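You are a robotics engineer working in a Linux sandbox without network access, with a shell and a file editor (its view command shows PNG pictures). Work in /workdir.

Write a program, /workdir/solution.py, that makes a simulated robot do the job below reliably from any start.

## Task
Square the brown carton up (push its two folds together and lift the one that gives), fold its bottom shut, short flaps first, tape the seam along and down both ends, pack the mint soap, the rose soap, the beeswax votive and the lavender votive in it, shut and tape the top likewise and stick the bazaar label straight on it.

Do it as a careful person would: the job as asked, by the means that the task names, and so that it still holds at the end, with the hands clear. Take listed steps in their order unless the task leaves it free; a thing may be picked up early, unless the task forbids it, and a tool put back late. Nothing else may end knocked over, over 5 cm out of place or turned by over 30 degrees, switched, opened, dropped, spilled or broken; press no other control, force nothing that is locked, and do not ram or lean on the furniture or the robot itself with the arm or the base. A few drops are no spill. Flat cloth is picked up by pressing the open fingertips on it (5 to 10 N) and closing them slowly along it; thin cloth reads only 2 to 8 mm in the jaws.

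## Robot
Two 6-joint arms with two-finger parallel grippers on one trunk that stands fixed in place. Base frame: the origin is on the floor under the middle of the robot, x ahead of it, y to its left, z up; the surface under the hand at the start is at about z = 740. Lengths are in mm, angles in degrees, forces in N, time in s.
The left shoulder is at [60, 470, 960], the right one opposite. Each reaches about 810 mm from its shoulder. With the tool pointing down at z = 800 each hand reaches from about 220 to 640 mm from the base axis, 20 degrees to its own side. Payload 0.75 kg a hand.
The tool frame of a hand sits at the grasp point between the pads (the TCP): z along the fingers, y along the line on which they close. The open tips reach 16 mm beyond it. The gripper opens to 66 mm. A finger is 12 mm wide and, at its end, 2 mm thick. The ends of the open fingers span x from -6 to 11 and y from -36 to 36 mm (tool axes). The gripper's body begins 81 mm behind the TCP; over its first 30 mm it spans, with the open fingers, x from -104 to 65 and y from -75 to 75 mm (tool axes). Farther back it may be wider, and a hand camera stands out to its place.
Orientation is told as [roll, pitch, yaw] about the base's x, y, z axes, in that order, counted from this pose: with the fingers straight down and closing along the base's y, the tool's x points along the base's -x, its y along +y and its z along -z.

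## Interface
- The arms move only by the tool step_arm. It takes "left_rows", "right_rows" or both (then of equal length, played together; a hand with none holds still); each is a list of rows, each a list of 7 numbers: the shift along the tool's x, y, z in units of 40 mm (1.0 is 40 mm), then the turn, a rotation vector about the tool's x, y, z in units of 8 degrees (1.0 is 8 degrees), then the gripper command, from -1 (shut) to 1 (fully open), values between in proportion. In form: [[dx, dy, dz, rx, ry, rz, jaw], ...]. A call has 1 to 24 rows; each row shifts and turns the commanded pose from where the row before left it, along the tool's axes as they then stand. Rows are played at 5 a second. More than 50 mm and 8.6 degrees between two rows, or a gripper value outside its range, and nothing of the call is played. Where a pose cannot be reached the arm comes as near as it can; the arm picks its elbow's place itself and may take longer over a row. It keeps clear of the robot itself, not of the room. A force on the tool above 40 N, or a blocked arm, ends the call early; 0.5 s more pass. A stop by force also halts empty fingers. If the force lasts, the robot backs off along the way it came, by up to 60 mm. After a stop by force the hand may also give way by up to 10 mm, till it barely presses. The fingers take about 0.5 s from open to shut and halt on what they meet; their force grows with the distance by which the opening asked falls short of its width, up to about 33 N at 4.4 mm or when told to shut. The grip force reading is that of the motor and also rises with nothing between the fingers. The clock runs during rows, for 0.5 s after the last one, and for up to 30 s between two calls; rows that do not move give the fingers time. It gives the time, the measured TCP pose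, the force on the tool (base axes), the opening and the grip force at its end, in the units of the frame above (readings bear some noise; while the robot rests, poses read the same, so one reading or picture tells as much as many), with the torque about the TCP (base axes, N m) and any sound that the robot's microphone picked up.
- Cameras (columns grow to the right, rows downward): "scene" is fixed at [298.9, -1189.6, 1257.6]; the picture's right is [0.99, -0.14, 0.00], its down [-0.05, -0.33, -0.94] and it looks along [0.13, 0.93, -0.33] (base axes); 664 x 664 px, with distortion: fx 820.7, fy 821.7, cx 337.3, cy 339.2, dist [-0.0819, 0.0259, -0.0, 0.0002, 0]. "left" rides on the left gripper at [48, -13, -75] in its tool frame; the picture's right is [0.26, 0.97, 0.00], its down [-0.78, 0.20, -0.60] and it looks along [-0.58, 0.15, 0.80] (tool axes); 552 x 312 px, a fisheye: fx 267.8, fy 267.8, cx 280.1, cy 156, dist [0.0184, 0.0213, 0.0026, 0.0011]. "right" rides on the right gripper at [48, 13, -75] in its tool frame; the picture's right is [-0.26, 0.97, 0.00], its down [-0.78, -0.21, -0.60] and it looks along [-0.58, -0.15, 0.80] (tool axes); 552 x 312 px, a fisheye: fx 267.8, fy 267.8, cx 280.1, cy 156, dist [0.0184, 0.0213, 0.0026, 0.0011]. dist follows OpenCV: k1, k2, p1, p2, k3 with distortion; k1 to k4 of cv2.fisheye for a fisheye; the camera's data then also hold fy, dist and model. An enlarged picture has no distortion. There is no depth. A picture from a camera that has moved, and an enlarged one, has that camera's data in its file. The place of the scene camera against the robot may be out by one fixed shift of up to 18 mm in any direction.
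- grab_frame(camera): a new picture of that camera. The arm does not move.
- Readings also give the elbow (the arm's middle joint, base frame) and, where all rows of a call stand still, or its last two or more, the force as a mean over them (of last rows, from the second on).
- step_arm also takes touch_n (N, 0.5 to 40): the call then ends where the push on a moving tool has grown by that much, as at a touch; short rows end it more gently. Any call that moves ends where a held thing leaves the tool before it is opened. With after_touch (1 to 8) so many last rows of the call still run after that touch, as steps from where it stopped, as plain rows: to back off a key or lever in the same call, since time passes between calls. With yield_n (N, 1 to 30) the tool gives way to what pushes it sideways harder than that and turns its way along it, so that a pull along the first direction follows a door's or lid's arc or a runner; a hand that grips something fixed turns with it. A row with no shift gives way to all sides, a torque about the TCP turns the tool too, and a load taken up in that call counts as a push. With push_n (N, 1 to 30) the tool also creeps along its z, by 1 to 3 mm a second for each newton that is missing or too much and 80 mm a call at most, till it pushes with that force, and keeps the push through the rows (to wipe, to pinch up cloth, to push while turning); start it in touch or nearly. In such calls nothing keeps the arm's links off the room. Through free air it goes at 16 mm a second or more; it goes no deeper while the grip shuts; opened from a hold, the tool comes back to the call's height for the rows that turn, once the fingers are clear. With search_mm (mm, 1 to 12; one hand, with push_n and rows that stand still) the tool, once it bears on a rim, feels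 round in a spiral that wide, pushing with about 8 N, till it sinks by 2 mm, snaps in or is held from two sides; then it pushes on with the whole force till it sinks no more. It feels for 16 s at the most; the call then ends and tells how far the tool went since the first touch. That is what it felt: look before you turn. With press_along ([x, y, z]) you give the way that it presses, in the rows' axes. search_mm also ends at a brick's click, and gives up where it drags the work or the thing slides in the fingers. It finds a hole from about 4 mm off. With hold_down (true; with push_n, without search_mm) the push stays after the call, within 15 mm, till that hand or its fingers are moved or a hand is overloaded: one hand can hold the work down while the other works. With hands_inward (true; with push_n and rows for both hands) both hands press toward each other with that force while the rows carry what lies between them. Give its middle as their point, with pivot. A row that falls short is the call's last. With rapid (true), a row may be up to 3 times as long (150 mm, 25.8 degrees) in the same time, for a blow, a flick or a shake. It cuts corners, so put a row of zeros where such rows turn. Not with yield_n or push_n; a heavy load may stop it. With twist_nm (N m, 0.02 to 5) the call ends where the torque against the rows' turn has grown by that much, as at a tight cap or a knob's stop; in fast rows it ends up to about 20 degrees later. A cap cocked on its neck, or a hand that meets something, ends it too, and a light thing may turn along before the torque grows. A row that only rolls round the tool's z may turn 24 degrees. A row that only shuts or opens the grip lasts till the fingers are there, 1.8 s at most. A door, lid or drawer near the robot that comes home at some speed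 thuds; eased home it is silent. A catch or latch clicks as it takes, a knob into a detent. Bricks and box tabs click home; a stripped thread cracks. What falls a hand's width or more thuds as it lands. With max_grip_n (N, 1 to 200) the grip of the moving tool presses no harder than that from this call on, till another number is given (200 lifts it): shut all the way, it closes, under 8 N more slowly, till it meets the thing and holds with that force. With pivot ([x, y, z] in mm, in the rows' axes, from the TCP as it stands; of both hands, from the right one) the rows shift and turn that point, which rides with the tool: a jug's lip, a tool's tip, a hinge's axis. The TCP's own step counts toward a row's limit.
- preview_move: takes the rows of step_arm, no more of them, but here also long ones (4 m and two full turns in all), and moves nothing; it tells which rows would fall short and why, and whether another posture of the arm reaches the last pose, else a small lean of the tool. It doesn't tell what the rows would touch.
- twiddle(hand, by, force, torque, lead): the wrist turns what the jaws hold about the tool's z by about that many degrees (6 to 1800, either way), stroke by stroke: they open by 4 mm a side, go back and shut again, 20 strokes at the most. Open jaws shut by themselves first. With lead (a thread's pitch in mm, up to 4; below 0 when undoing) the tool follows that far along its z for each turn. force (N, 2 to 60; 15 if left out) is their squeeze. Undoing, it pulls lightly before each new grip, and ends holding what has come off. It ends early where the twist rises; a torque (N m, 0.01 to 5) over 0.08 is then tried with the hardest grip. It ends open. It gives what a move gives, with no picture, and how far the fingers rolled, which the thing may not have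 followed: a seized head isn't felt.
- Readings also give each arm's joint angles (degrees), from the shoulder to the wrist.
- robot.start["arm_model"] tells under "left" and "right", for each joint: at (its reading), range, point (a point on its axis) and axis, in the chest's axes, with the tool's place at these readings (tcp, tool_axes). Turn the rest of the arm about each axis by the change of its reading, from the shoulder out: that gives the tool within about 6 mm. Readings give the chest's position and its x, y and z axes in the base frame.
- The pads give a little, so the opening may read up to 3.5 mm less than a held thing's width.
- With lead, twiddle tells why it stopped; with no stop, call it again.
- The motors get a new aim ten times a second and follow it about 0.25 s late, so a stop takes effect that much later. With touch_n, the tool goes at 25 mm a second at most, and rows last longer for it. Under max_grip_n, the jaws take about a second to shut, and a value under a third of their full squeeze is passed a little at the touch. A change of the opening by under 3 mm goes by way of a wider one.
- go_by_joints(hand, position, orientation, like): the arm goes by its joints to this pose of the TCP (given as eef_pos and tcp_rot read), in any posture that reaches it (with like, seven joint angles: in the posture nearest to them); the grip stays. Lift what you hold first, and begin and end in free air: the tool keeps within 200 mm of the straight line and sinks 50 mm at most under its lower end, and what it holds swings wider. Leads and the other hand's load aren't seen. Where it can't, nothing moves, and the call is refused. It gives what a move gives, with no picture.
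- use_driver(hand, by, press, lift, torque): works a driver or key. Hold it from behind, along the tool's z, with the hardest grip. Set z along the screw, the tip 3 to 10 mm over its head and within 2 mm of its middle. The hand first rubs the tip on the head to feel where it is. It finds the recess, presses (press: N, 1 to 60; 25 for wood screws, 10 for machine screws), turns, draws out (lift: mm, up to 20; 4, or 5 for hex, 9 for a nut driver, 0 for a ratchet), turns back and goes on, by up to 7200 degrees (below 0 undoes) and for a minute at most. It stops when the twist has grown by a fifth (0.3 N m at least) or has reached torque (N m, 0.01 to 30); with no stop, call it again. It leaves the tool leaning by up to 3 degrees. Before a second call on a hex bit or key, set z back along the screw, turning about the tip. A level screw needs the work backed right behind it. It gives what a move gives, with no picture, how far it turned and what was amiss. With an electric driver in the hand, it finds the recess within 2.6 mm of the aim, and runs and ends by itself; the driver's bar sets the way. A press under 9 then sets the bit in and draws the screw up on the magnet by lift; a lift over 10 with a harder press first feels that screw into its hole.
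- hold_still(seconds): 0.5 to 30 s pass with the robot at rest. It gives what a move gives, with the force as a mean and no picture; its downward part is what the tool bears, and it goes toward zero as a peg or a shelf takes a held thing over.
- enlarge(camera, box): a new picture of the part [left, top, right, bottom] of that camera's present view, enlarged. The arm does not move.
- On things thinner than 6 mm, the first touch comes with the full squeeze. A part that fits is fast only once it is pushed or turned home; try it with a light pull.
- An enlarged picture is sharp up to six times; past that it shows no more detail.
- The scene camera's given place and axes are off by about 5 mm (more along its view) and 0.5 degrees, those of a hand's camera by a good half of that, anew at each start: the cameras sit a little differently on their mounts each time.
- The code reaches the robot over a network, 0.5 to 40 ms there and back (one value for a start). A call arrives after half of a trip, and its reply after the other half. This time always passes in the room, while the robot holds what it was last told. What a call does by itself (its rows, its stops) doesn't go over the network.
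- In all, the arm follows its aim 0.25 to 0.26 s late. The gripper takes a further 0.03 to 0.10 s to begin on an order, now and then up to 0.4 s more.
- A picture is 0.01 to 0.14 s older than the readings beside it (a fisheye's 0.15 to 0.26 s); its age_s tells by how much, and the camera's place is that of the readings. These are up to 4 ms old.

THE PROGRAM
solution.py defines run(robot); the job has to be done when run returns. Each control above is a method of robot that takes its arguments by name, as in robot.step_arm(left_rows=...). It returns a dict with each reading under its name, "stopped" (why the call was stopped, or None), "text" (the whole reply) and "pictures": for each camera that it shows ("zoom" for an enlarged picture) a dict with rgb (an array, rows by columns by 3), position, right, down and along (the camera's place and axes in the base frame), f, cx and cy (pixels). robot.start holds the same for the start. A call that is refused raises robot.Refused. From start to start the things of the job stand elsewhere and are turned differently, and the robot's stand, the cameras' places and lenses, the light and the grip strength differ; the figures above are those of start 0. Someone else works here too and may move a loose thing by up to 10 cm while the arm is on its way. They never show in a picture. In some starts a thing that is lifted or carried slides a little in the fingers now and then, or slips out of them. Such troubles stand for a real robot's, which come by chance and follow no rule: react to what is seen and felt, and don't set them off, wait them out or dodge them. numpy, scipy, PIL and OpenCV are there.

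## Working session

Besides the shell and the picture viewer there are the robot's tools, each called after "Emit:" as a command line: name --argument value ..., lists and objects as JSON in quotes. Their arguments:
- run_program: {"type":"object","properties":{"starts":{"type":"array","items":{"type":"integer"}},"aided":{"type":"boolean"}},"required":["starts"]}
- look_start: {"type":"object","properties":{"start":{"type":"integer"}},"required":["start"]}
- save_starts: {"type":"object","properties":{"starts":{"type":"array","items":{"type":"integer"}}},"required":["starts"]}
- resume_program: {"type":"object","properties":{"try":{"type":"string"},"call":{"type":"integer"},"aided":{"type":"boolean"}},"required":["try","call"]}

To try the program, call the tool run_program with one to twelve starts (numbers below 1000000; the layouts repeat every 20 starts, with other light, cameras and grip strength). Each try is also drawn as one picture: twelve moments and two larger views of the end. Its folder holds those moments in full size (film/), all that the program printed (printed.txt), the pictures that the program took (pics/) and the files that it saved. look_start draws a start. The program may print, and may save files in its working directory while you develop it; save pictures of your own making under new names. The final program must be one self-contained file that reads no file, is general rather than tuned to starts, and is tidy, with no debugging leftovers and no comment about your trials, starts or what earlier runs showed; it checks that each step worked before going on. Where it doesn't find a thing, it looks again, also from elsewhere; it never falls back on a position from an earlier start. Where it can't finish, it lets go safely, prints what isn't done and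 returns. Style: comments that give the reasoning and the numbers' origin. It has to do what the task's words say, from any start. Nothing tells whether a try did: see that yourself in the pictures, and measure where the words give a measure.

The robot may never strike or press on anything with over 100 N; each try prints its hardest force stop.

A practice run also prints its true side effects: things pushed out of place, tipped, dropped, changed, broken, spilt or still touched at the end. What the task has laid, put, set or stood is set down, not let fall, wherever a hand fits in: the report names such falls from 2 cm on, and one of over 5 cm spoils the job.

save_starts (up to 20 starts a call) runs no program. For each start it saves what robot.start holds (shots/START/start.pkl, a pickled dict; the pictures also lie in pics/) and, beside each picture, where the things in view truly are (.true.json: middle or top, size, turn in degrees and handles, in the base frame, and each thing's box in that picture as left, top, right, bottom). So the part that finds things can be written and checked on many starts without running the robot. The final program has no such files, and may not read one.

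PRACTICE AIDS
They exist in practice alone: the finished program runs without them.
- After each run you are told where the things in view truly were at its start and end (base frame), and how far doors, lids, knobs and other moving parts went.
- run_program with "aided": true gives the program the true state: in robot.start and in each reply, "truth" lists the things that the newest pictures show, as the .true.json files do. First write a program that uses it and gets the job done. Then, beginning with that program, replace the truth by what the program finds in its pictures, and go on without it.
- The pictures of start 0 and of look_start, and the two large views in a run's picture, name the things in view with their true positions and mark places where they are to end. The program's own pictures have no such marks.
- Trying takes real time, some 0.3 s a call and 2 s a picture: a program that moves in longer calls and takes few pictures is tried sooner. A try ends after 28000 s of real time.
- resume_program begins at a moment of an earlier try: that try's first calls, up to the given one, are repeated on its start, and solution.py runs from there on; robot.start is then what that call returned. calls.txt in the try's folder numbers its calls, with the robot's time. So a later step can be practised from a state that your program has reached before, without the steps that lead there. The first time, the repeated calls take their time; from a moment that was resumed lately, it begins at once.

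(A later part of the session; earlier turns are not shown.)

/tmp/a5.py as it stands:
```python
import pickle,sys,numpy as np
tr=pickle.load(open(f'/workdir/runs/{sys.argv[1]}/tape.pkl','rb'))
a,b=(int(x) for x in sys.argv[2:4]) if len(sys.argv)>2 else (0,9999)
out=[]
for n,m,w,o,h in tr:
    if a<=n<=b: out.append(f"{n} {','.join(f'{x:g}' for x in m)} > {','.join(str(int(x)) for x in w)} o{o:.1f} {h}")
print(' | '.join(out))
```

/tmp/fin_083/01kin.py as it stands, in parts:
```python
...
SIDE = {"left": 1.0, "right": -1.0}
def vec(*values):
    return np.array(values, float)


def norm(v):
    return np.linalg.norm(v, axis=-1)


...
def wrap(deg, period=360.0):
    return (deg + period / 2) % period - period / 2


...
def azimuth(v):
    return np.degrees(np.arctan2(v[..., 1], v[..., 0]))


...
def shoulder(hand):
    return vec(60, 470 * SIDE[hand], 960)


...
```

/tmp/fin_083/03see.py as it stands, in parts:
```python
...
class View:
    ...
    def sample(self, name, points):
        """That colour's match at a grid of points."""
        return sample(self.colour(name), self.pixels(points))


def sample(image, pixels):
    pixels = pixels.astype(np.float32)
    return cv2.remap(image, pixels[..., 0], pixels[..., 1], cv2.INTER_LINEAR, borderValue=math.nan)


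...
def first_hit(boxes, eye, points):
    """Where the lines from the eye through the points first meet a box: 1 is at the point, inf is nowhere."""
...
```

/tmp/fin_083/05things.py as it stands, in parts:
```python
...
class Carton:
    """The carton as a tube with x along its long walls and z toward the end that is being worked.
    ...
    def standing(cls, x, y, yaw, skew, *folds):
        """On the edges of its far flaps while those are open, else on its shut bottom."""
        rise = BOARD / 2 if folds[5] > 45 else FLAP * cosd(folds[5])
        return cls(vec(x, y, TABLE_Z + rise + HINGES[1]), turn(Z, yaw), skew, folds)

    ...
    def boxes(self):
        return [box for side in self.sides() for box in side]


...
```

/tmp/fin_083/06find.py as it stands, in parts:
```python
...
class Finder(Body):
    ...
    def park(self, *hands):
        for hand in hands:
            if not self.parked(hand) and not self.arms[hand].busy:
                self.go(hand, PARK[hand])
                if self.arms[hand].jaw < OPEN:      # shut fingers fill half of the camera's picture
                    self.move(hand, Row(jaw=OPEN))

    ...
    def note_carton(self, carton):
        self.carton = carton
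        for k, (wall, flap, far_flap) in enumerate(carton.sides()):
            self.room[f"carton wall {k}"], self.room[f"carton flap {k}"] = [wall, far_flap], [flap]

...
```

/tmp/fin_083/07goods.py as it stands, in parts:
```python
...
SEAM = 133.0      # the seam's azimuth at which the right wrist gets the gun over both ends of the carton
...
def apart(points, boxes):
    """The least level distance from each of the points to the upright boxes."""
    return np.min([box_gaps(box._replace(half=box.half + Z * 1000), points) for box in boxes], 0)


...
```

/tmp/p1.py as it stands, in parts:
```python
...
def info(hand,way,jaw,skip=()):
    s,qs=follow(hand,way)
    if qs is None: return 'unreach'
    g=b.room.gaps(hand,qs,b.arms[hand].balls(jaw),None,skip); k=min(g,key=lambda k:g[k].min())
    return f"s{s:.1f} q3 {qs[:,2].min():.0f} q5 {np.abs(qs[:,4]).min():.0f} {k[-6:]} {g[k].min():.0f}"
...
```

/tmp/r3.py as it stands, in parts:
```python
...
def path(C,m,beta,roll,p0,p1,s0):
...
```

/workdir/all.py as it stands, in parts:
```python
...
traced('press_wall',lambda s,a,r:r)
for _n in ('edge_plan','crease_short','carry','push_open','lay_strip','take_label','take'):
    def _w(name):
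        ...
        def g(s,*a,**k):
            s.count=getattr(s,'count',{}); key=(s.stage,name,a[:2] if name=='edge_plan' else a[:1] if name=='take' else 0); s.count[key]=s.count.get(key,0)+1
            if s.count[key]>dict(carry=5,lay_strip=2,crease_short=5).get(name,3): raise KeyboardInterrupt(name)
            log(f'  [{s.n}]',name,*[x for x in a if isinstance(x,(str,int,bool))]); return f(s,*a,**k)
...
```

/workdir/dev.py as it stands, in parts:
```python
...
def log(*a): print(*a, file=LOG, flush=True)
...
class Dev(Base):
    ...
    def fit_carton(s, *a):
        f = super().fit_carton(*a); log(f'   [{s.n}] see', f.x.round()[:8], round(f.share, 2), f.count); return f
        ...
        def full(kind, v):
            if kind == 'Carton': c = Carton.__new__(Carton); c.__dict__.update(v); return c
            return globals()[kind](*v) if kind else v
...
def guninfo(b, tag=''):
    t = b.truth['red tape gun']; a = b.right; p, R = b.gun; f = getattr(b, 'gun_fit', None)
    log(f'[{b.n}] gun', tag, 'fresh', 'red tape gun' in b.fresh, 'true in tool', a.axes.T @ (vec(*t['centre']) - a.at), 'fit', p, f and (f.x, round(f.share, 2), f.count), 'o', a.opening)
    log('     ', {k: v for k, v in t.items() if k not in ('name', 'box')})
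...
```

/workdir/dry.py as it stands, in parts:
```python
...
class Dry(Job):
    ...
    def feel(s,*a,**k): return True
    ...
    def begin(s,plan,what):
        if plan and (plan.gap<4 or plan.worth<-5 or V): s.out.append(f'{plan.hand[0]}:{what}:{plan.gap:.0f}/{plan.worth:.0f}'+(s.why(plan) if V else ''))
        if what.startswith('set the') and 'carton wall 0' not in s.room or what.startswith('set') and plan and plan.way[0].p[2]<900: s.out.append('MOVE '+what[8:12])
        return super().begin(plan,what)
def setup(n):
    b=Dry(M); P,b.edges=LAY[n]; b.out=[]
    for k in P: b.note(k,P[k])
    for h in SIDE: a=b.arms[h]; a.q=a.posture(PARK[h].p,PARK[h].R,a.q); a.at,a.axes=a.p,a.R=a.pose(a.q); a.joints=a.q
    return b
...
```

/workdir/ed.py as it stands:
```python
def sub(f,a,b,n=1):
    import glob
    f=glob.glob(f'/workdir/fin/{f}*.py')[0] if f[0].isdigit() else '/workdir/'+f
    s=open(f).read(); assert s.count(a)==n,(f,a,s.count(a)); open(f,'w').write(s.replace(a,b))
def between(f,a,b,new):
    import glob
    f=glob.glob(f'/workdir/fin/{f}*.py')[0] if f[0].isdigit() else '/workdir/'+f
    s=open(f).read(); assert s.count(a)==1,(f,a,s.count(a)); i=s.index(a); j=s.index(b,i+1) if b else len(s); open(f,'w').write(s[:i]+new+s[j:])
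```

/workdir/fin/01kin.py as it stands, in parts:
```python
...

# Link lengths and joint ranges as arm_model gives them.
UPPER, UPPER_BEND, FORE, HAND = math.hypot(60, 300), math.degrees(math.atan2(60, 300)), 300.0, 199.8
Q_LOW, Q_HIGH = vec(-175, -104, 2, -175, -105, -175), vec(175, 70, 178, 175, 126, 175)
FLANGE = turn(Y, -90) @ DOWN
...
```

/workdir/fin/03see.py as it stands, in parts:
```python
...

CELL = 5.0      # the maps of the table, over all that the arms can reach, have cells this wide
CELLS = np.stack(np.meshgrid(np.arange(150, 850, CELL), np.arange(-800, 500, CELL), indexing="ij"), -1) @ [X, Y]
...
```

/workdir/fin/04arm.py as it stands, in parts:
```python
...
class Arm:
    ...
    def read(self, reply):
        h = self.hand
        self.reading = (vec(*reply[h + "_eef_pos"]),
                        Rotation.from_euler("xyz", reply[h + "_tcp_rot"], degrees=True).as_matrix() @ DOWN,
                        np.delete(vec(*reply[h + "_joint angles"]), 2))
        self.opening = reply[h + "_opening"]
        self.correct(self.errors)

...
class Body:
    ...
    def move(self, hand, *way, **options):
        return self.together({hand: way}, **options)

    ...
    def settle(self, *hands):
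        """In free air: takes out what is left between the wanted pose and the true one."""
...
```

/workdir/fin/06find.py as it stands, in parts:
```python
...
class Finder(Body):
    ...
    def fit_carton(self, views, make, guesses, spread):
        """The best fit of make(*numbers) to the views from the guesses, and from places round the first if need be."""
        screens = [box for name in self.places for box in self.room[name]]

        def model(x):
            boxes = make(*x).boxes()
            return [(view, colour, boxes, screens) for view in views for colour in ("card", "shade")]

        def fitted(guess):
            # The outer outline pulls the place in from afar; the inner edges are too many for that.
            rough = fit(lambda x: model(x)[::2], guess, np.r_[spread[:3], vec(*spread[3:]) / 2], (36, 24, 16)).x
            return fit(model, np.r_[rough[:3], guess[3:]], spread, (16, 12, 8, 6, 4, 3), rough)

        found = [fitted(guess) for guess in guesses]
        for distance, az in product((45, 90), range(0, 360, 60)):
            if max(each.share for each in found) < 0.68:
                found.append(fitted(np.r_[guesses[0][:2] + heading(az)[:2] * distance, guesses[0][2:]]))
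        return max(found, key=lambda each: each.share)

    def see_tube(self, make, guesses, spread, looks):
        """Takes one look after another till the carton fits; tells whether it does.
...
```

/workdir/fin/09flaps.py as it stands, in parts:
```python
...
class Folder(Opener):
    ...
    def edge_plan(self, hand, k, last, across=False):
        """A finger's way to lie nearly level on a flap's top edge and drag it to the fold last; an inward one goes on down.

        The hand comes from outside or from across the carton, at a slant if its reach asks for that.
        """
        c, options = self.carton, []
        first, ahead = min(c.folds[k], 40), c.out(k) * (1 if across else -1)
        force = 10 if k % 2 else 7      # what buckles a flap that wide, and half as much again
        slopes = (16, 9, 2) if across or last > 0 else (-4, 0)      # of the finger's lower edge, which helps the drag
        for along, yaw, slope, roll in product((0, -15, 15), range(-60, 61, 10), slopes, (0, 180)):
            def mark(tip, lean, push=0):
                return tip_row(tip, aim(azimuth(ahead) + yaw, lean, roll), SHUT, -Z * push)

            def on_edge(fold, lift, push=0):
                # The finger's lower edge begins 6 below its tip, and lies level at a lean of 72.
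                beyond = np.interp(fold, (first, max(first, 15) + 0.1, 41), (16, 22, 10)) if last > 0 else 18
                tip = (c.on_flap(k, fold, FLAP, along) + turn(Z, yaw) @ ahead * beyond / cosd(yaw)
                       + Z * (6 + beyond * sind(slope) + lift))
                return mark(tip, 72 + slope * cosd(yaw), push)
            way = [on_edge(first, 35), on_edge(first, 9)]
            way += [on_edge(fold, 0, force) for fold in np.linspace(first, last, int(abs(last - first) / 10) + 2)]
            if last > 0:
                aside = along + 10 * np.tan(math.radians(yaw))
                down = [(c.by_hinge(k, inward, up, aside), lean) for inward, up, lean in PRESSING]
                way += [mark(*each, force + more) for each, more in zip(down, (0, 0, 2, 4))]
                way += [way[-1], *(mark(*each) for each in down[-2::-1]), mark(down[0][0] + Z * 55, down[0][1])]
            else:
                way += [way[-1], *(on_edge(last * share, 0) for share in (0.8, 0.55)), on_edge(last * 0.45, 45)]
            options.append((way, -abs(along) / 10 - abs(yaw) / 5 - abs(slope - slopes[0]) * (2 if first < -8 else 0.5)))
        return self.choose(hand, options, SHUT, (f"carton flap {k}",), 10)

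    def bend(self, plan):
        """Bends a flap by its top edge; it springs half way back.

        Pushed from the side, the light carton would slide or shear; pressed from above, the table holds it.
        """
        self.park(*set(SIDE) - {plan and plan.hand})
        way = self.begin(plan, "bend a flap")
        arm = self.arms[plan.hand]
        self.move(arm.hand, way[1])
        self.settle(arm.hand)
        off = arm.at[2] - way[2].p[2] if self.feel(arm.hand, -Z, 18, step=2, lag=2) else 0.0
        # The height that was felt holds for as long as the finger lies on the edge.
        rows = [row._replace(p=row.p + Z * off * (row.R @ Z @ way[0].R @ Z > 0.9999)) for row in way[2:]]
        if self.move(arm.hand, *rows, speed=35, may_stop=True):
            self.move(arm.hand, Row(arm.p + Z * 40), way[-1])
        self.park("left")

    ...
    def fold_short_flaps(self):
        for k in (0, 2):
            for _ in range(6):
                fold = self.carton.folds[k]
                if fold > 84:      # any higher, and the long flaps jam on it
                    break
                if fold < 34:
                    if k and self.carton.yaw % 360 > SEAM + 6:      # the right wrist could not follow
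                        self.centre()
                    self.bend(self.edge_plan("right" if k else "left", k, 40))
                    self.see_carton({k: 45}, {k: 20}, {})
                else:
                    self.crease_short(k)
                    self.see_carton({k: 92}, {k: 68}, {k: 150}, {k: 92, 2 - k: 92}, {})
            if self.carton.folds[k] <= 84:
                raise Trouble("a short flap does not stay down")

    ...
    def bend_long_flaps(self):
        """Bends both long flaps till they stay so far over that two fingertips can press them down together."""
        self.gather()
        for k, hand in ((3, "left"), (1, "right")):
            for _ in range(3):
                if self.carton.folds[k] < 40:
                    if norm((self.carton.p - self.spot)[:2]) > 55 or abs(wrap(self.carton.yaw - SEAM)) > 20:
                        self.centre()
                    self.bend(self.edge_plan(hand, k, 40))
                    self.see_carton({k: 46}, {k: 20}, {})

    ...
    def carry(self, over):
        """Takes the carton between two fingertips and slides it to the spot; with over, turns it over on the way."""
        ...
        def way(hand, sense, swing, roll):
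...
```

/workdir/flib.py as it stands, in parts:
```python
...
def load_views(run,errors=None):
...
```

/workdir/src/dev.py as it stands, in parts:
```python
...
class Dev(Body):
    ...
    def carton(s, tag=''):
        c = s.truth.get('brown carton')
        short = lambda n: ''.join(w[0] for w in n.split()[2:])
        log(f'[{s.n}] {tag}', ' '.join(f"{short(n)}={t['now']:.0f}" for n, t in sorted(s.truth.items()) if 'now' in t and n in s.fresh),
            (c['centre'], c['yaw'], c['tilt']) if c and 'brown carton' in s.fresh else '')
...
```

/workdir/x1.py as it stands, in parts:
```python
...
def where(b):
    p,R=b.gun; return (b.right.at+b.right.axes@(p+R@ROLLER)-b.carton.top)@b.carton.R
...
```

```bash
cd /workdir && sed -n '/    def sample/,/^def /p' fin/03see.py; cat > /tmp/b2.py <<'E'
# hypotheses ranking on recorded pairs of views, against truth
import sys; sys.path.insert(0,'/workdir')
from flib import *
import re
def mottle(view,boxes,centre):
    span=np.arange(-170,171,3.0); sight=(centre-view.p)/norm(centre-view.p); a=np.cross(sight,Z); a/=norm(a)
    points=centre+np.stack(np.meshgrid(span,span),-1).reshape(-1,2)@[a,np.cross(sight,a)]
    values=np.column_stack([view.sample('shade',points),view.sample('card',points)])
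    hits=np.array([np.full(len(points),1e9)]+[first_hit([box],view.p,points) for box in boxes])
    label=np.where(np.isnan(values[:,0]),-1,hits.argmin(0))
    values[label==0,0]=0
    cost=np.abs(values[label==0,1]).sum()
    for i in range(1,len(hits)):
        v=values[label==i]
        if len(v): cost+=np.minimum(np.abs(v[:,0]-np.median(v[:,0])),1).sum()+(1-v[:,1]).sum()*0.5
    return cost
class F(Job):
    def __init__(s): s.places={}; s.room={}
f=F()
for run in sys.argv[1:]:
  V=load_views(run); L=open(f'/workdir/runs/{run}/log.txt').read()
  for m in re.finditer(r'\[(\d+)\] (crease_short|edge_plan \w+) (\d).*\n(?:.*(?:STOP|bend).*\n)*\s+\[(\d+)\] see \[(.*?)\]',L):
    k,n=int(m[3]),int(m[4]); x=vec(*map(float,m[5].split()))
    vs=[v for v in V if v.info['n']<=n][-2:]; T=vs[-1].info['truth']
    if T['brown carton back wall']['centre'][2]<830: continue
    tr=T.get(f"brown carton {('left','back','right','front')[k]} bottom flap",{}).get('now')
    out=[]; c0=Carton.standing(*x,0,0,0,0)
    for fold in (92,68,150,44) if m[2][0]=='c' else (46,20,0):
        g=np.r_[x,0,0,0,0]; g[4+k]=fold
        r=f.fit_carton(vs,Carton.standing,[g],(20,20,8,5,15,15,15,15,.1,5,.1,5)); c=Carton.standing(*r.x)
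        out.append((r.x[4+k],r.share,[mottle(v,c.boxes(),c0.top) for v in vs]))
    lo=min(sum(o[2]) for o in out)
    print(run[-2:],n,k,tr,'|',' | '.join(f'{a:4.0f} {s:.2f} {sum(c)-lo:4.0f}' for a,s,c in out),round(lo),flush=True)
E
(python3 /tmp/b2.py 084_start{0,2,5,7} > /tmp/o1 &  python3 /tmp/b2.py 084_start{9,12,14,18} > /tmp/o2; wait); cat /tmp/o1 /tmp/o2 | sort -k3,3 -k4,4n
```

```text
    def sample(self, name, points):
        """That colour's match at a grid of points."""
        return sample(self.colour(name), self.pixels(points))


def sample(image, pixels):
t5 173 0 34.5 |   43 0.87   51 |   33 0.87    0 |    4 0.85   21 4034
t9 137 0 34.7 |   43 0.87   81 |   34 0.87    0 |    1 0.86   54 4649
t0 128 0 35.5 |   33 0.89    0 |   21 0.88   23 |   18 0.86   45 3713
18 212 0 36.3 |   45 0.80   68 |   19 0.82    2 |   21 0.80    0 4258
12 135 0 36.8 |   35 0.93    0 |   26 0.92   14 |   16 0.92   28 3916
t2 141 0 36.8 |   36 0.83    6 |   34 0.84    0 |   10 0.81   31 4317
t7 141 0 38.0 |   37 0.87    0 |   24 0.85    9 |   22 0.85    2 4239
14 161 0 39.1 |   41 0.88    0 |   19 0.86   31 |    2 0.85    4 4520
t0 159 0 48.2 |   46 0.90    0 |   24 0.87   51 |   11 0.89   23 4090
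t5 204 0 48.5 |   50 0.85    0 |   19 0.82   86 |   -2 0.81   77 4169
t2 170 0 48.8 |   48 0.79    0 |   22 0.77   54 |   18 0.76   43 4376
t7 169 0 49.3 |   49 0.87    0 |   14 0.81  194 |   12 0.81  195 4223
t9 168 0 52.8 |   52 0.85    0 |   16 0.84  371 |   13 0.84  388 4700
t7 179 0 96.2 |   96 0.85    0 |   96 0.85    5 |  150 0.83  272 |   41 0.81  422 4071
t2 205 0 99.7 |   91 0.95    0 |   83 0.93   22 |  152 0.88  262 |   42 0.86  319 2416
t9 178 0 100.5 |   98 0.89    0 |   98 0.89    0 |  151 0.84  306 |   44 0.80  465 4344
18 221 0 102.1 |  101 0.84    0 |  100 0.84    0 |  151 0.80  407 |   45 0.77  496 3926
t5 214 0 102.2 |   91 0.84    0 |   83 0.82   11 |  150 0.79  271 |   44 0.79  242 4406
12 145 0 106.3 |   90 0.90    0 |   87 0.90   34 |  150 0.85  193 |   46 0.84  242 3889
14 181 0 107.3 |   92 0.78    0 |   85 0.78   13 |  151 0.73  230 |   42 0.74  257 4274
14 171 0 109.7 |   84 0.83    0 |   81 0.83    2 |  151 0.78  182 |   42 0.79  199 4358
t0 167 0 109.7 |  106 0.84    0 |   83 0.83  136 |  151 0.80  259 |   43 0.79  392 4158
t9 285 1 46.4 |   49 0.74   22 |   49 0.75    0 |    8 0.59  291 4541
12 255 1 47.0 |   49 0.84    0 |   47 0.84    9 |   11 0.69  326 3792
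t7 279 1 47.2 |   51 0.81    0 |   50 0.81    1 |   50 0.81    0 4074
t5 253 2 43.8 |   42 0.75    0 |   31 0.73  145 |   15 0.72  222 3853
t2 243 2 44.1 |   43 0.82    0 |   32 0.80  199 |   13 0.81  298 4241
t0 200 2 46.3 |   46 0.82    0 |   29 0.76  143 |   14 0.78  219 4203
t7 212 2 46.9 |   45 0.77    0 |   30 0.73  124 |   16 0.76  224 3698
12 183 2 47.0 |   45 0.80    0 |   29 0.78  116 |   15 0.79  207 3679
18 255 2 47.0 |   45 0.79    0 |   29 0.77  154 |   13 0.78  250 4172
t9 214 2 47.3 |   46 0.75    0 |   30 0.73  100 |  -15 0.71  312 4108
14 215 2 49.7 |   48 0.68    0 |   28 0.70   94 |   10 0.68  185 4351
14 239 2 52.1 |   50 0.72    0 |   19 0.72  222 |   19 0.70  218 4435
t5 303 2 87.3 |   31 0.70   56 |   21 0.74    0 |   18 0.71   25 4435
t5 327 2 87.3 |   30 0.68   56 |   21 0.71    0 |   13 0.69   54 4526
18 266 2 92.5 |   93 0.77    2 |   92 0.77    0 |  113 0.77   28 |   34 0.73  270 3921
t2 253 2 93.4 |   93 0.76    1 |   92 0.76    0 |  112 0.76   53 |   36 0.73  284 4206
t5 264 2 93.4 |   93 0.80   42 |   92 0.79   45 |  116 0.78    0 |   26 0.80  190 3856
t7 220 2 93.7 |   94 0.82    0 |   94 0.82    1 |  116 0.82    0 |   26 0.82  163 3732
12 193 2 94.1 |   99 0.78    1 |   98 0.77    0 |  115 0.78    6 |   35 0.74  260 3792
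t0 211 2 94.4 |   94 0.77   32 |   94 0.77   32 |  122 0.74    0 |   43 0.71  290 4013
t9 225 2 94.5 |   95 0.78   26 |   94 0.78   32 |  115 0.78    0 |   28 0.78  105 4268
14 251 2 96.0 |   97 0.68    2 |   96 0.68    0 |  112 0.67   15 |   24 0.69  163 4145
12 236 3 -1.4 |   47 0.78    0 |   38 0.70   89 |   -4 0.59  931 4387
18 272 3 -1.4 |   39 0.57 1046 |   -2 0.74    2 |   -2 0.74    0 4022
18 294 3 -1.4 |   39 0.58 1030 |   -2 0.71    0 |   -2 0.71    1 4094
t0 217 3 -1.4 |   41 0.58  907 |    1 0.78    0 |    1 0.78    2 4012
t0 235 3 -1.4 |   41 0.58  924 |    2 0.75    0 |    2 0.75    0 4073
t2 259 3 -1.4 |   39 0.58 1058 |   -2 0.74    0 |   -2 0.74    0 4354
t2 279 3 -1.4 |   39 0.57 1024 |   -2 0.74    0 |   -2 0.74    0 4405
t7 260 3 -1.3 |   47 0.72    0 |   38 0.63  104 |   -4 0.52 1127 4376
t9 269 3 -1.3 |   47 0.74    0 |   37 0.70  107 |   -1 0.59 1355 4991
14 258 3 -1.1 |   40 0.54 1146 |   -3 0.68    0 |   -3 0.68    2 4345
14 279 3 -1.1 |   40 0.54 1127 |   -3 0.66    1 |   -3 0.66    0 4512
```

```bash
cd /workdir && cat > /tmp/e1.py <<'E'
from ed import *
sub('01','vec(175, 70, 178, 175, 126, 175)','vec(175, 70, 166, 175, 126, 175)')
sub('01','# Link lengths and joint ranges as arm_model gives them.','# Link lengths and joint ranges as arm_model gives them; only the elbow ends sooner, where the wrist meets the shoulder.')
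sub('03','''CELL = 5.0 ''','''def mottle(view, boxes, centre):
    """How far the picture is from showing card of one brightness on each box, and none beside them."""
    span, sight = np.arange(-170, 171, 3.0), (centre - view.p) / norm(centre - view.p)
    across = np.cross(sight, Z) / norm(sight[:2])
    points = centre + np.stack(np.meshgrid(span, span), -1).reshape(-1, 2) @ [across, np.cross(sight, across)]
    shade, card = view.sample("shade", points), view.sample("card", points)
    hits = [np.full(len(points), 1e9)] + [first_hit([box], view.p, points) for box in boxes]
    shown = np.where(np.isnan(shade), -1, np.argmin(hits, 0))
    faces_cost = sum((np.minimum(np.abs(shade[on] - np.median(shade[on])), 1) + (1 - card[on]) / 2).sum()
                     for on in (shown == i for i in range(1, len(hits))) if on.any())
    return (card[shown == 0].sum() + faces_cost) / len(points)


CELL = 5.0 ''')
sub('06','''        return max(found, key=lambda each: each.share)

    def see_tube''','''        # A flap seen edge on fits the outlines at a wrong fold too; the faces' brightness tells the two apart.
        centre = make(*max(found, key=lambda each: each.share).x).top
        return max(found, key=lambda each: each.share - 3.5 * sum(mottle(view, make(*each.x).boxes(), centre) for view in views))

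    def see_tube''')
sub('09','slopes = (16, 9, 2) if across or last > 0 else (-4, 0)      # of the finger\'s lower edge, which helps the drag',
 '''# The finger's lower edge has to slope against the drag, which friction alone does not manage.
        slopes = (16, 9, 2) if last > 0 else (12, 9) if across else (-16, -12)''')
sub('09','''(on_edge(last * share, 0) for share in (0.8, 0.55)), on_edge(last * 0.45, 45)]''','''(on_edge(last * share, 0) for share in (0.8, 0.6)), on_edge(last * 0.6, 65)]''')
E
PYTHONPATH=. python3 /tmp/e1.py; cat dry.py | head -50
```

```text
"""kinematic dry run of the plans: python3 dry.py layouts..."""
exec(open('/workdir/flib.py').read())
st=pickle.load(open('/workdir/shots/0/start.pkl','rb'))
class M: start=st
LAY=pickle.load(open('/workdir/layouts.pkl','rb'))
class Dry(Job):
    rows=0; out=[]; width=46
    def play(s,rows,may_stop=False,**o):
        for h,some in rows.items():
            a=s.arms[h]; st=a.steps(some); a.played(st,a.encode(st)[1],None); a.at,a.axes,a.joints=a.p,a.R,a.q; a.opening=max(a.jaw,s.width if a.jaw<1 else 0)
        s.rows+=len(some)+2.5
    def look(s,h): return None
    def refit(s,n,v): s.note(n,s.places[n]); return True
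    def feel(s,*a,**k): return True
    def fit_carton(s,views,make,guesses,spread): return Fit(guesses[0],1,100,np.zeros(12))
    def see_packed(s,n,p): s.note(n,np.r_[p,FLOOR]); return True
    def push_open(s,l,r,u,k): s.move('left',*l.way); s.move('right',*r.way,Row(r.way[-1].p+Z*100))
    def take_gun(s): s.width=22; super().take_gun(); s.width=46
    def lay_strip(s): super().lay_strip(); s.width=46; return True
    def see_gun_in_hand(s):
        p,R=s.gun; s.right.load=np.column_stack([p+GUN_BALLS[:,:3]@R.T,GUN_BALLS[:,3]]); return True
    def roll(s,*m,**k):
        s.width=24 if m[-1][:2]==(90,-9) else 22; r=super().roll(*m,**k); return r+X*20*(m[-1][:2]==(-122,9))-Z*9*(m[-1][0]==124)
    def why(s,plan):
        g=s.room.gaps(plan.hand,plan.qs,s.arms[plan.hand].balls(plan.way[-1].jaw or 0),s.other(plan.hand)); z=plan.way[0].R
        return f' az{azimuth(z[:,2]):.0f} lean{np.degrees(np.arccos(-z[2,2])):.0f} x{z[2,0]:.1f} '+' '.join(f'{n[-7:]}={v.min():.0f}@{v.argmin()}/{len(v)}' for n,v in g.items() if v.min()<8)
    def begin(s,plan,what):
        if plan and (plan.gap<4 or plan.worth<-5 or V): s.out.append(f'{plan.hand[0]}:{what}:{plan.gap:.0f}/{plan.worth:.0f}'+(s.why(plan) if V else ''))
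        if what.startswith('set the') and 'carton wall 0' not in s.room or what.startswith('set') and plan and plan.way[0].p[2]<900: s.out.append('MOVE '+what[8:12])
        return super().begin(plan,what)
def setup(n):
    b=Dry(M); P,b.edges=LAY[n]; b.out=[]
    for k in P: b.note(k,P[k])
    for h in SIDE: a=b.arms[h]; a.q=a.posture(PARK[h].p,PARK[h].R,a.q); a.at,a.axes=a.p,a.R=a.pose(a.q); a.joints=a.q
    return b
V=os.environ.get('V')
if __name__=='__main__':
  for n in map(int,sys.argv[1:]):
    b=setup(n); t0=time.time()
    try:
        for what,step in b.steps()[1:]:
            t=time.time(); step()
            if time.time()-t>25: b.out.append(f'[{what} {time.time()-t:.0f}s]')
    except Trouble as e: b.out.append(f'TROUBLE {what}: {e}')
    print(n,f'{time.time()-t0:.0f}s sim {b.rows/5:.0f}',' | '.join(b.out),flush=True)
```

```bash
cd /workdir && cat > /tmp/b3.py <<'E'
import sys; sys.argv=[sys.argv[0]]+sys.argv[1:]; part=int(sys.argv[1]); __name__='x'
exec(open('/workdir/dry.py').read())
b=setup(9)
for n in list(b.places):
    if n!='tape gun': b.places.pop(n); b.room.pop(n,None)
b.room.pop('unknown',None)
cases=[('left',3,40,False,(90,-2,90,-2),0),('right',1,40,False,(90,-2,90,47),0),('left',0,40,False,(0,0,0,0),0),('right',2,40,False,(90,0,0,0),0),
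 ('right',1,-56,False,(0,-2,0,-2),90),('right',3,-56,True,(0,-25,0,-2),90),('left',3,40,False,(90,-2,90,-2),90),('right',1,40,False,(90,-2,90,47),90),('left',0,40,False,(0,-25,0,-25),90),('right',2,40,False,(90,-25,0,-25),90)]
for h,k,last,ac,f,low in cases[part::2]:
    out=[]
    for dx,dy,dyaw in ((0,0,0),(20,0,0),(-20,0,0),(0,22,0),(0,-22,0),(0,0,6),(0,0,-6),(-30,30,8)):
        b.note_carton(Carton.standing(400+dx,-195+dy,133+dyaw,88,*f,*[low]*4)); p=b.edge_plan(h,k,last,ac)
        out.append('--' if p is None else f'{p.gap:.0f}/{p.worth:.0f}@{azimuth(p.way[0].R[:,2]):.0f},{np.degrees(np.arccos(-p.way[0].R[2,2])):.0f}')
    print(h,k,last,low,*out,flush=True)
E
python3 /tmp/b3.py 0 > /tmp/o1 & python3 /tmp/b3.py 1 >/tmp/o2; wait; cat /tmp/o1 /tmp/o2
```

```text
left 3 40 0 4/-9@-87,82 4/-16@-87,82 4/-7@-87,82 10/-2@-97,84 4/-24@-87,82 10/-6@-91,84 2/-15@-83,80 11/3@-99,86
left 0 40 0 5/-0@-39,88 5/-0@-39,88 5/-0@-39,88 5/-0@-39,88 5/-0@-39,88 13/8@-43,88 -0/-7@-35,87 13/8@-41,88
right 1 -56 90 59/5@63,57 59/5@63,57 55/3@73,58 59/5@63,57 59/5@63,57 60/7@59,56 26/5@17,57 60/5@61,56
left 3 40 90 4/-9@-87,82 4/-11@-87,82 10/-1@-97,84 10/-1@-97,84 2/-28@-77,80 10/-1@-91,84 2/-16@-83,80 12/3@-109,87
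left 0 40 90 18/6@-39,88 18/6@-39,88 14/6@-39,88 18/6@-39,88 18/6@-39,88 18/6@-33,88 11/3@-35,87 19/8@-41,88
right 1 40 0 17/5@63,87 17/5@63,87 17/5@63,87 17/3@63,87 17/5@63,87 17/5@69,87 17/5@17,87 17/5@71,87
right 2 40 0 5/0@121,88 5/0@121,88 13/2@131,74 13/2@131,74 5/0@121,88 5/0@127,88 13/9@125,88 5/0@129,88
right 3 -56 90 10/5@53,81 10/5@53,81 10/5@53,81 10/5@53,81 10/5@53,81 8/5@49,81 10/5@47,81 10/5@61,81
right 1 40 90 18/6@53,88 18/5@53,88 17/5@63,87 17/5@63,87 18/6@53,88 18/7@59,88 18/5@27,88 18/6@61,88
right 2 40 90 18/7@121,88 18/7@121,88 18/7@121,88 19/9@131,88 18/7@121,88 18/7@127,88 19/9@125,88 18/7@129,88
```

```bash
cd /workdir && cat > /tmp/e1.py <<'E'
from ed import *
sub('09','''    def bend(self, plan):
        """Bends a flap by its top edge; it springs half way back.

        Pushed from the side, the light carton would slide or shear; pressed from above, the table holds it.
        """
        self.park(*set(SIDE) - {plan and plan.hand})
        way = self.begin(plan, "bend a flap")
        arm = self.arms[plan.hand]
''','''    def bend(self, hand, *how):
        """Bends a flap by its top edge; it springs half way back.

        Pushed from the side, the light carton would slide or shear; pressed from above, the table holds it.
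        """
        arm, plan = self.arms[hand], self.edge_plan(hand, *how)
        if plan is None or plan.worth < -18 or norm((self.carton.p - self.spot)[:2]) > 60:
            self.carry(False)
            plan = self.edge_plan(hand, *how)
        self.park(*set(SIDE) - {hand})
        way = self.begin(plan, "bend a flap")
''')
sub('09','''                if fold < 34:
                    if k and self.carton.yaw % 360 > SEAM + 6:      # the right wrist could not follow
                        self.centre()
                    self.bend(self.edge_plan("right" if k else "left", k, 40))
''','''                if fold < 30:
                    if k and self.carton.yaw % 360 > SEAM + 6:      # the right wrist could not follow
                        self.centre()
                    self.bend("right" if k else "left", k, 40)
''')
sub('09','''                    if norm((self.carton.p - self.spot)[:2]) > 55 or abs(wrap(self.carton.yaw - SEAM)) > 20:
                        self.centre()
                    self.bend(self.edge_plan(hand, k, 40))
''','''                    self.bend(hand, k, 40)
''')
sub('11','''                    self.centre()
                    self.bend(self.edge_plan("right", k, -56, across=k == 3))
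''','''                    self.bend("right", k, -56, k == 3)
''')
sub('09','self.move(arm.hand, way[1])\n        self.settle(arm.hand)\n        off = arm.at[2] - way[2].p[2] if self.feel(arm.hand,','self.move(hand, way[1])\n        self.settle(hand)\n        off = arm.at[2] - way[2].p[2] if self.feel(hand,')
sub('09','if self.move(arm.hand, *rows, speed=35, may_stop=True):\n            self.move(arm.hand,','if self.move(hand, *rows, speed=35, may_stop=True):\n            self.move(hand,')
E
PYTHONPATH=. python3 /tmp/e1.py; sed -i "s/for _n in ('edge_plan',/for _n in ('bend',/; s/name=='edge_plan'/name=='bend'/" all.py; sed -i 's/def fit_carton(s,views,make,guesses,spread)/def fit_carton(s,views,make,guesses,spread)/' dry.py; (V= python3 dry.py 0 5 > /tmp/o1 & V= python3 dry.py 9 14 > /tmp/o2; wait); cat /tmp/o1 /tmp/o2; cat fin/10tape.py
```

```text
0 45s sim 1003 l:bend a flap:-0/-8 | l:bend a flap:4/-15 | MOVE mint | r:set the mint soap down:6/-9 | MOVE rose | MOVE bees | r:set the beeswax votive down:3/-13 | MOVE lave | r:set the lavender votive down:3/-1
5 41s sim 970 MOVE bees | l:reach the left fold:2/1 | l:bend a flap:-0/-8 | l:bend a flap:4/-15 | r:set the mint soap down:6/-10 | MOVE rose | MOVE bees | r:set the beeswax votive down:3/-13
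9 39s sim 965 MOVE lave | l:bend a flap:-0/-8 | l:bend a flap:4/-15 | r:set the mint soap down:6/-10 | MOVE rose | r:set the beeswax votive down:3/-13 | r:set the lavender votive down:3/-1
14 51s sim 1035 MOVE mint | l:bend a flap:-0/-8 | l:bend a flap:4/-15 | MOVE lave | MOVE bees | MOVE mint | r:set the mint soap down:6/-9 | MOVE rose | MOVE bees | r:set the beeswax votive down:3/-12 | MOVE lave | r:set the lavender votive down:3/-2


# ---------------------------------------------------------------- taping

GUN_Z = 769.0      # the middle of the lying gun, about which the next two points are given
GRIP, ROLLER = vec(-48, -17.3, -5), vec(141.5, -50.5, 0)
GUN_LEAN, GUN_DROOP = 42.0, 11.0      # lifted, the gun sinks between the pads till its handle meets the palm
GUN_SAG = vec(0, -0.35, -0.2, 0, 0, 0)
GUN_BALLS = np.array([(36, 9, 0, 58), (135, -45, 0, 32), (95, -25, 0, 32), (-140, -17, 0, 20), (-100, -17, 0, 20)], float)

# The roller's way as (along the seam, above the top, the gun's tilt, forces along and down); its radius is 12.
# Tape sticks only to a wall that the roller meets first, and the blade clears the far corner only from -60 on.
END_WALL, TAPE_DOWN = LONG / 2 + BOARD, 52.0      # the leaflet shows the tape half way down the ends
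STRIP_START = [(-150, 20, 15), (-145, -TAPE_DOWN, 15), (-122, -TAPE_DOWN, 15), (-122, -10, 12)]
STRIP_MIDDLE = [(-50, 5, -8, 1, 4), (0, 5, -15, 1, 4), (102, 5, -15, 1, 4), (100, 6, -60, 0, 2)]
STRIP_END = [(122, -8, -62), (122, -TAPE_DOWN, -62), (152, -TAPE_DOWN, -60), (160, 30, -52), (140, 70, -40)]


def gun_way(place):
    """The right hand's way to the lying gun's handle, from behind, and up with it."""
    p, R = level(place, GUN_Z) + turn(Z, place[2]) @ GRIP, aim(place[2], GUN_LEAN, 180)
    return [Row(p - R[:, 2] * 70 + Z * 30, R, 50), Row(p - R[:, 2] * 40, R), Row(p, R), Row(p + Z * 75, R)]


def gun_in_hand(x):
    """The gun's middle and axes in the tool's frame, from the grip's place on it and the tool's turns against it."""
    axes = (from_rotvec(vec(x[4], 0, x[5])) @ aim(0, x[3], 180)).T
    return -axes @ x[:3], axes


class Taper(Folder):
    """Works the tape gun with the right hand."""

    def __init__(self, robot):
        super().__init__(robot)
        self.gun, self.gun_place = gun_in_hand(vec(*GRIP, GUN_LEAN + GUN_DROOP, 0, 0)), None
        self.mark, self.taped = None, False      # where the roller is wanted; whether the upper seam is taped

    def see_gun_in_hand(self):
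        """Measures how the gun sits in the fingers; tells whether it is there."""
        arm, view = self.right, self.look("right")

        def model(x):
            p, R = gun_in_hand(x)
            p, R = arm.at + arm.axes @ (p - R @ Z * GUN_Z), arm.axes @ R
            return [(view, colour, moved(boxes, p, R), moved(screens, p, R)) for colour, boxes, screens in KINDS["tape gun"].parts]

        found = fit(model, (*GRIP, GUN_LEAN + GUN_DROOP, 0, 0), (8, 1, 4, 6, 2, 2))
        self.gun = p, R = gun_in_hand(found.x)
        arm.load = np.column_stack([p + GUN_BALLS[:, :3] @ R.T, GUN_BALLS[:, 3]])
        return 16 < arm.opening < 28 and found.count > 20

    def take_gun(self):
        for _ in range(4):
            self.find("tape gun")
            place = self.places["tape gun"]
            self.begin(self.choose("right", [(gun_way(place), 0)], 50, ("tape gun",)), "grip the tape gun")
            if self.find("tape gun", [self.look("right")]) > 12 or norm(self.right.p - gun_way(place)[0].p) > 1:
                continue
            way = gun_way(self.places["tape gun"])
            self.move("right", way[1], speed=80)
            self.settle("right")
            self.move("right", way[2], speed=80)
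            self.move("right", Row(jaw=SHUT), STAY, STAY, STAY, max_grip_n=200)
            if 16 < self.right.opening < 28:      # the handle is 22 thick
                self.right.bias = self.right.bias + GUN_SAG
                if not self.move("right", way[3], STAY, speed=80, may_stop=True) and self.see_gun_in_hand():
                    self.gun_place = self.places["tape gun"] if self.gun_place is None else self.gun_place
                    self.forget("tape gun")
                    return
                self.move("right", way[2])
                self.drop_gun()
            self.move("right", Row(jaw=50), STAY, *way[1::-1])
        raise Trouble("the tape gun could not be taken")

    def drop_gun(self):
        self.right.bias, self.right.load = self.right.bias - GUN_SAG, NO_LOAD

    def put_gun(self):
        """Lays the gun where it was. Its nose lands first, and it turns level between the pads."""
        p, R = self.gun
        grip = -R.T @ p
        way = gun_way(self.gun_place + level(turn(Z, self.gun_place[2]) @ (grip - GRIP), 0))
        if self.right.opening > 10:      # else it has slipped out
            self.begin(self.choose("right", [([way[3]], 0)], 22), "lay the tape gun down")
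            self.move("right", Row(way[2].p + Z * ((grip - GRIP)[2] + 9)), speed=60)
            self.feel("right", -Z, 21, lag=2)
            self.move("right", Row(jaw=50), STAY, STAY)
            self.drop_gun()
            self.move("right", Row(self.right.p + Z * 6), *way[1::-1], speed=80)
        else:
            self.drop_gun()
        self.note("tape gun", self.gun_place)
        self.find("tape gun", [self.look("right")])

    def rolling(self, along, up, tilt, push_along=0.0, push_down=0.0):
        """The tool's pose for a mark of the roller's way."""
        e, (p, R) = self.carton.out(1) @ turn(Z, 90), self.gun
        nose, back = e * sind(tilt) - Z * cosd(tilt), -e * cosd(tilt) - Z * sind(tilt)
        axes = np.column_stack([nose, back, np.cross(nose, back)]) @ R.T
        return Row(self.carton.top + e * along + Z * up - axes @ (p + R @ ROLLER), axes, SHUT, e * push_along - Z * push_down)

    def roll(self, *marks, speed=50.0):
        """Takes the roller through the marks, and gives its place as (along, across, up)."""
        way = []
        for a, b in zip([self.mark, *marks], marks):
            # The gun turns about its roller, which straight legs of the tool follow only if they are short.
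            a, b = (np.pad(vec(*mark), (0, 5 - len(mark))) for mark in (a, b))
            way += [self.rolling(*mark) for mark in np.linspace(a, b, int(abs(a[2] - b[2]) / 6) + 2)[1:]]
        self.move("right", *way, speed=speed)
        self.mark, (p, R) = marks[-1], self.gun
        return (self.right.at + self.right.axes @ (p + R @ ROLLER) - self.carton.top) @ self.carton.R

    def press_wall(self, mark, opening):
        """Presses the roller on an end wall till the handle prises the jaws 2 mm apart; gives the push for that.

        The tape needs about 4 N. The force reading cannot tell that, but the grip gives way at about 5.
        """
        for force in np.arange(3, 15, 1.25) * -np.sign(mark[0]):
            self.roll((*mark, force), (*mark, force), speed=30)
            if self.right.opening > opening + 1.8:
                break
        return force

    def holding_plan(self, strip):
        """The left hand's way to press the carton down behind the roller, clear of the gun at the far wall."""
        c = self.carton
        points, radii = arm_balls("right", strip.qs[-len(strip.qs) // 3::2], self.right.balls(22))
        other = points.reshape(-1, 3), np.tile(radii, len(points))
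        options = []
        for along, yaw, lean, roll in product((35, 15, -5), range(0, 60, 10), (45, 55, 65), (180, 0)):
            R = aim(c.yaw + 90 + yaw, lean, roll)
            options.append(([tip_row(c.by_hinge(3, inward, up, along), R, SHUT, -Z * force)
                             for inward, up, force in ((-20, 60, 0), (58, 25, 0), (58, 3, 0), (58, 3, 13))], along / 10))
        return self.choose("left", options, SHUT, ("carton",), other=other)

    def seal(self):
        """Shuts the long flaps and tapes them; a strip that broke off is covered by a whole one."""
        for _ in range(3):
            if not self.taped:
                self.shut_long_flaps()
                self.take_gun()
                self.taped = self.lay_strip()
                self.put_gun()
            self.park("left")
            self.taped &= min(self.see_carton({}, {1: 45, 3: 45}, looks=END_LOOKS).folds[[1, 3]]) > 78
            if self.taped:
                return
        raise Trouble("the tape does not go on in one piece")

    def lay_strip(self):
        """Lays tape from the near end wall over the seam and down the far one, while the left hand holds the carton.

        Tells whether it went on in one piece: it rips off the roll every 30 mm, and snaps where it ends.
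        """
        marks = STRIP_START + STRIP_MIDDLE + STRIP_END
        plan = self.choose("right", [([self.rolling(*mark) for mark in marks], 0)], 22, ("carton",))
        self.begin(plan, "run the tape gun over the carton")
        hold = self.holding_plan(plan)
        if hold is None or not self.see_gun_in_hand():
            raise Trouble("the tape cannot be laid")
        self.heard, self.mark = "", STRIP_START[0]
        self.roll(STRIP_START[1], speed=80)
        self.settle("right")
        opening = self.right.opening
        force = self.press_wall(STRIP_START[2], opening)
        wall = self.roll((*STRIP_START[3], force), speed=30)[0]
        # Pressed on the wall, the roller jumps forward as it tops the corner. It is set down close to that.
        for up in range(-6, 25, 3):
            if self.roll((STRIP_START[3][0], up, 10, force))[0] > wall + 14:
                break
        near = self.heard.count("rip")
        self.roll((-98, up, 8), (-98, 5, 5, 0, 4), (-96, 5, 5, 0, 4), speed=25)
        self.roll(*STRIP_MIDDLE[:2])
        # Half the strip holds the flaps while the left hand moves round behind the roller.
        self.move("left", Row(push=NIL), Row(self.left.p + Z * 30), speed=80)
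        self.go("left", hold.way[0], hold.qs[0])
        self.roll(*STRIP_MIDDLE[2:])
        self.move("left", *hold.way[1:], STAY)
        top = self.roll((104, 6, -60, 1, 2))[2]
        for along in range(108, 150, 4):
            if top - self.roll((along, 6, -60, 1, 2))[2] > 5:
                break
        # The roller has dropped off the corner. The tape bridges the gap only if the wall is met close below that.
        up = -8
        self.roll((along, up, -62))
        force, so_far = self.press_wall((122, up, -62), opening), self.heard.count("rip")
        self.roll((122, up + 8 - TAPE_DOWN, -62, force), speed=20)
        whole = near > 0 and self.heard.count("rip") > so_far and "snap" not in self.heard
        self.roll(*STRIP_END[2:], speed=60)
        if self.heard.rfind("snap") <= self.heard.rfind("rip"):      # the carton is not let go while it hangs on the tape
            self.roll((120, 130, -30), speed=60)
        self.move("left", Row(push=NIL), *hold.way[1::-1], speed=80)
        return whole
```

```bash
cd /workdir && python3 /tmp/a5.py 084_start9 325 384 | cut -c1-100; cat fin/12label.py
```

```text
330 -145,-52,15 > -146,2,-55 o22.0  | 334 -122,-52,15,3 > -128,0,-50 o22.1  | 335 -122,-52,15,4.25 >


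# ---------------------------------------------------------------- the label

LABEL_Z, LABEL_LONG, LABEL_LEAN = 815.0, 114.0, 70.0
LABEL_ASIDE = 25.0      # the leaflet shows it lengthwise, a little to one side of the seam
LABEL_BITE = 16.0       # how far over its edge the fingertips go


def peeling(place, R):
    """The way to pinch the label's free edge and to peel it up and back off its feeder."""
    d = heading(place[2])
    edge = level(place, LABEL_Z) - d * LABEL_LONG / 2
    marks = (-50, 40), (-15, 0), (LABEL_BITE, 0), (6, 15), (-20, 60), (-60, 130)
    return [tip_row(edge + d * along + Z * up, R) for along, up in marks]


class Labeller(Packer):
    """The left hand lays the label on; the right one rubs it down."""

    def on_top(self, along, up):
        return self.carton.top + self.carton.R @ vec(along, -LABEL_ASIDE, up)

    def label_plans(self):
        """(peeling, laying, the tool's axes against the label); a far label is pinched at a slant."""
        place, found = self.places["label"], []
        for roll, side in product((90, -90), range(-40, 41, 10)):
            R = aim(0, LABEL_LEAN, roll) @ turn(Y, side)
            # The label hangs down by 35 degrees, so its far end lands first, and the rest is rolled on.
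            laying = [tip_row(self.on_top(along, up), turn(Z, self.carton.yaw + 180) @ R)
                      for along, up in ((30, 120), (30, 60), (37, 35), (43, 12), (70, 16), (95, 55))]
            plans = [self.choose("left", [(peeling(place, turn(Z, place[2]) @ R), -abs(side) / 4)], 36, ("label",), 12),
                     self.choose("left", [(laying, -abs(side) / 4)], 16, ("carton",), 12)]
            if all(plans):
                found.append((*plans, R))
        if not found:
            raise Trouble("the left hand does not reach the label")
        return max(found, key=lambda each: min(each[0].worth, each[1].worth))

    def take_label(self):
        """Peels the label off; gives the plan for laying it."""
        self.park("right")
        for _ in range(3):
            self.find("label")
            peel, laying, R = self.label_plans()
            self.go("left", peel.way[0]._replace(jaw=36), peel.qs[0])
            if self.find("label", [self.look("left")]) > 12 or norm(self.left.p - peel.way[0].p) > 1:
                continue
            way = peeling(self.places["label"], turn(Z, self.places["label"][2]) @ R)
            self.move("left", way[1])
            self.settle("left")
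            self.move("left", way[2], Row(jaw=SHUT), STAY, STAY, STAY, max_grip_n=200)
            self.move("left", *way[3:], speed=40)
            self.look("left")
            self.left.load = np.array([[*(Z * 16 + R.T @ vec(cosd(35), 0, -sind(35)) * far), 45] for far in (25, 55, 85)])
            return laying
        raise Trouble("the label could not be taken")

    def rubbing_plan(self):
        options = [([tip_row(self.on_top(along, up), aim(self.carton.yaw + yaw, lean, roll), 44)
                     for along, up in ((-12, 70), (-12, 0), (-52, 0))], -abs(yaw) / 3)
                   for yaw, lean, roll in product((0, -15, -30), (15, 25, 35), (0, 180))]
        return self.choose("right", options, 44, ("carton",), other=self.other("right"))

    def stick_label(self):
        way = self.begin(self.take_label(), "lay the label on")
        self.move("left", way[1], speed=50)
        self.settle("left")
        self.move("left", *way[2:4], speed=40)
        self.left.load = NO_LOAD
        above, down, _ = self.begin(self.rubbing_plan(), "rub the label down")
        self.move("right", Row(down.p + Z * 12), down, Row(push=-Z * 7), STAY, speed=50)
        # The lower finger is glued to the label, and comes off only while that is held down.
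        self.move("left", Row(jaw=16), STAY, STAY, *way[4:], speed=30)
        self.park("left")
        e = self.carton.R[:, 0]
        for end in (64, -42):
            self.move("right", Row(down.p + Z * 10), down, Row(push=-Z * 6), Row(down.p + e * end), STAY,
                      Row(push=NIL), Row(down.p + e * end + Z * 30), speed=40)
        self.move("right", Row(above.p))
        self.see_carton()
```

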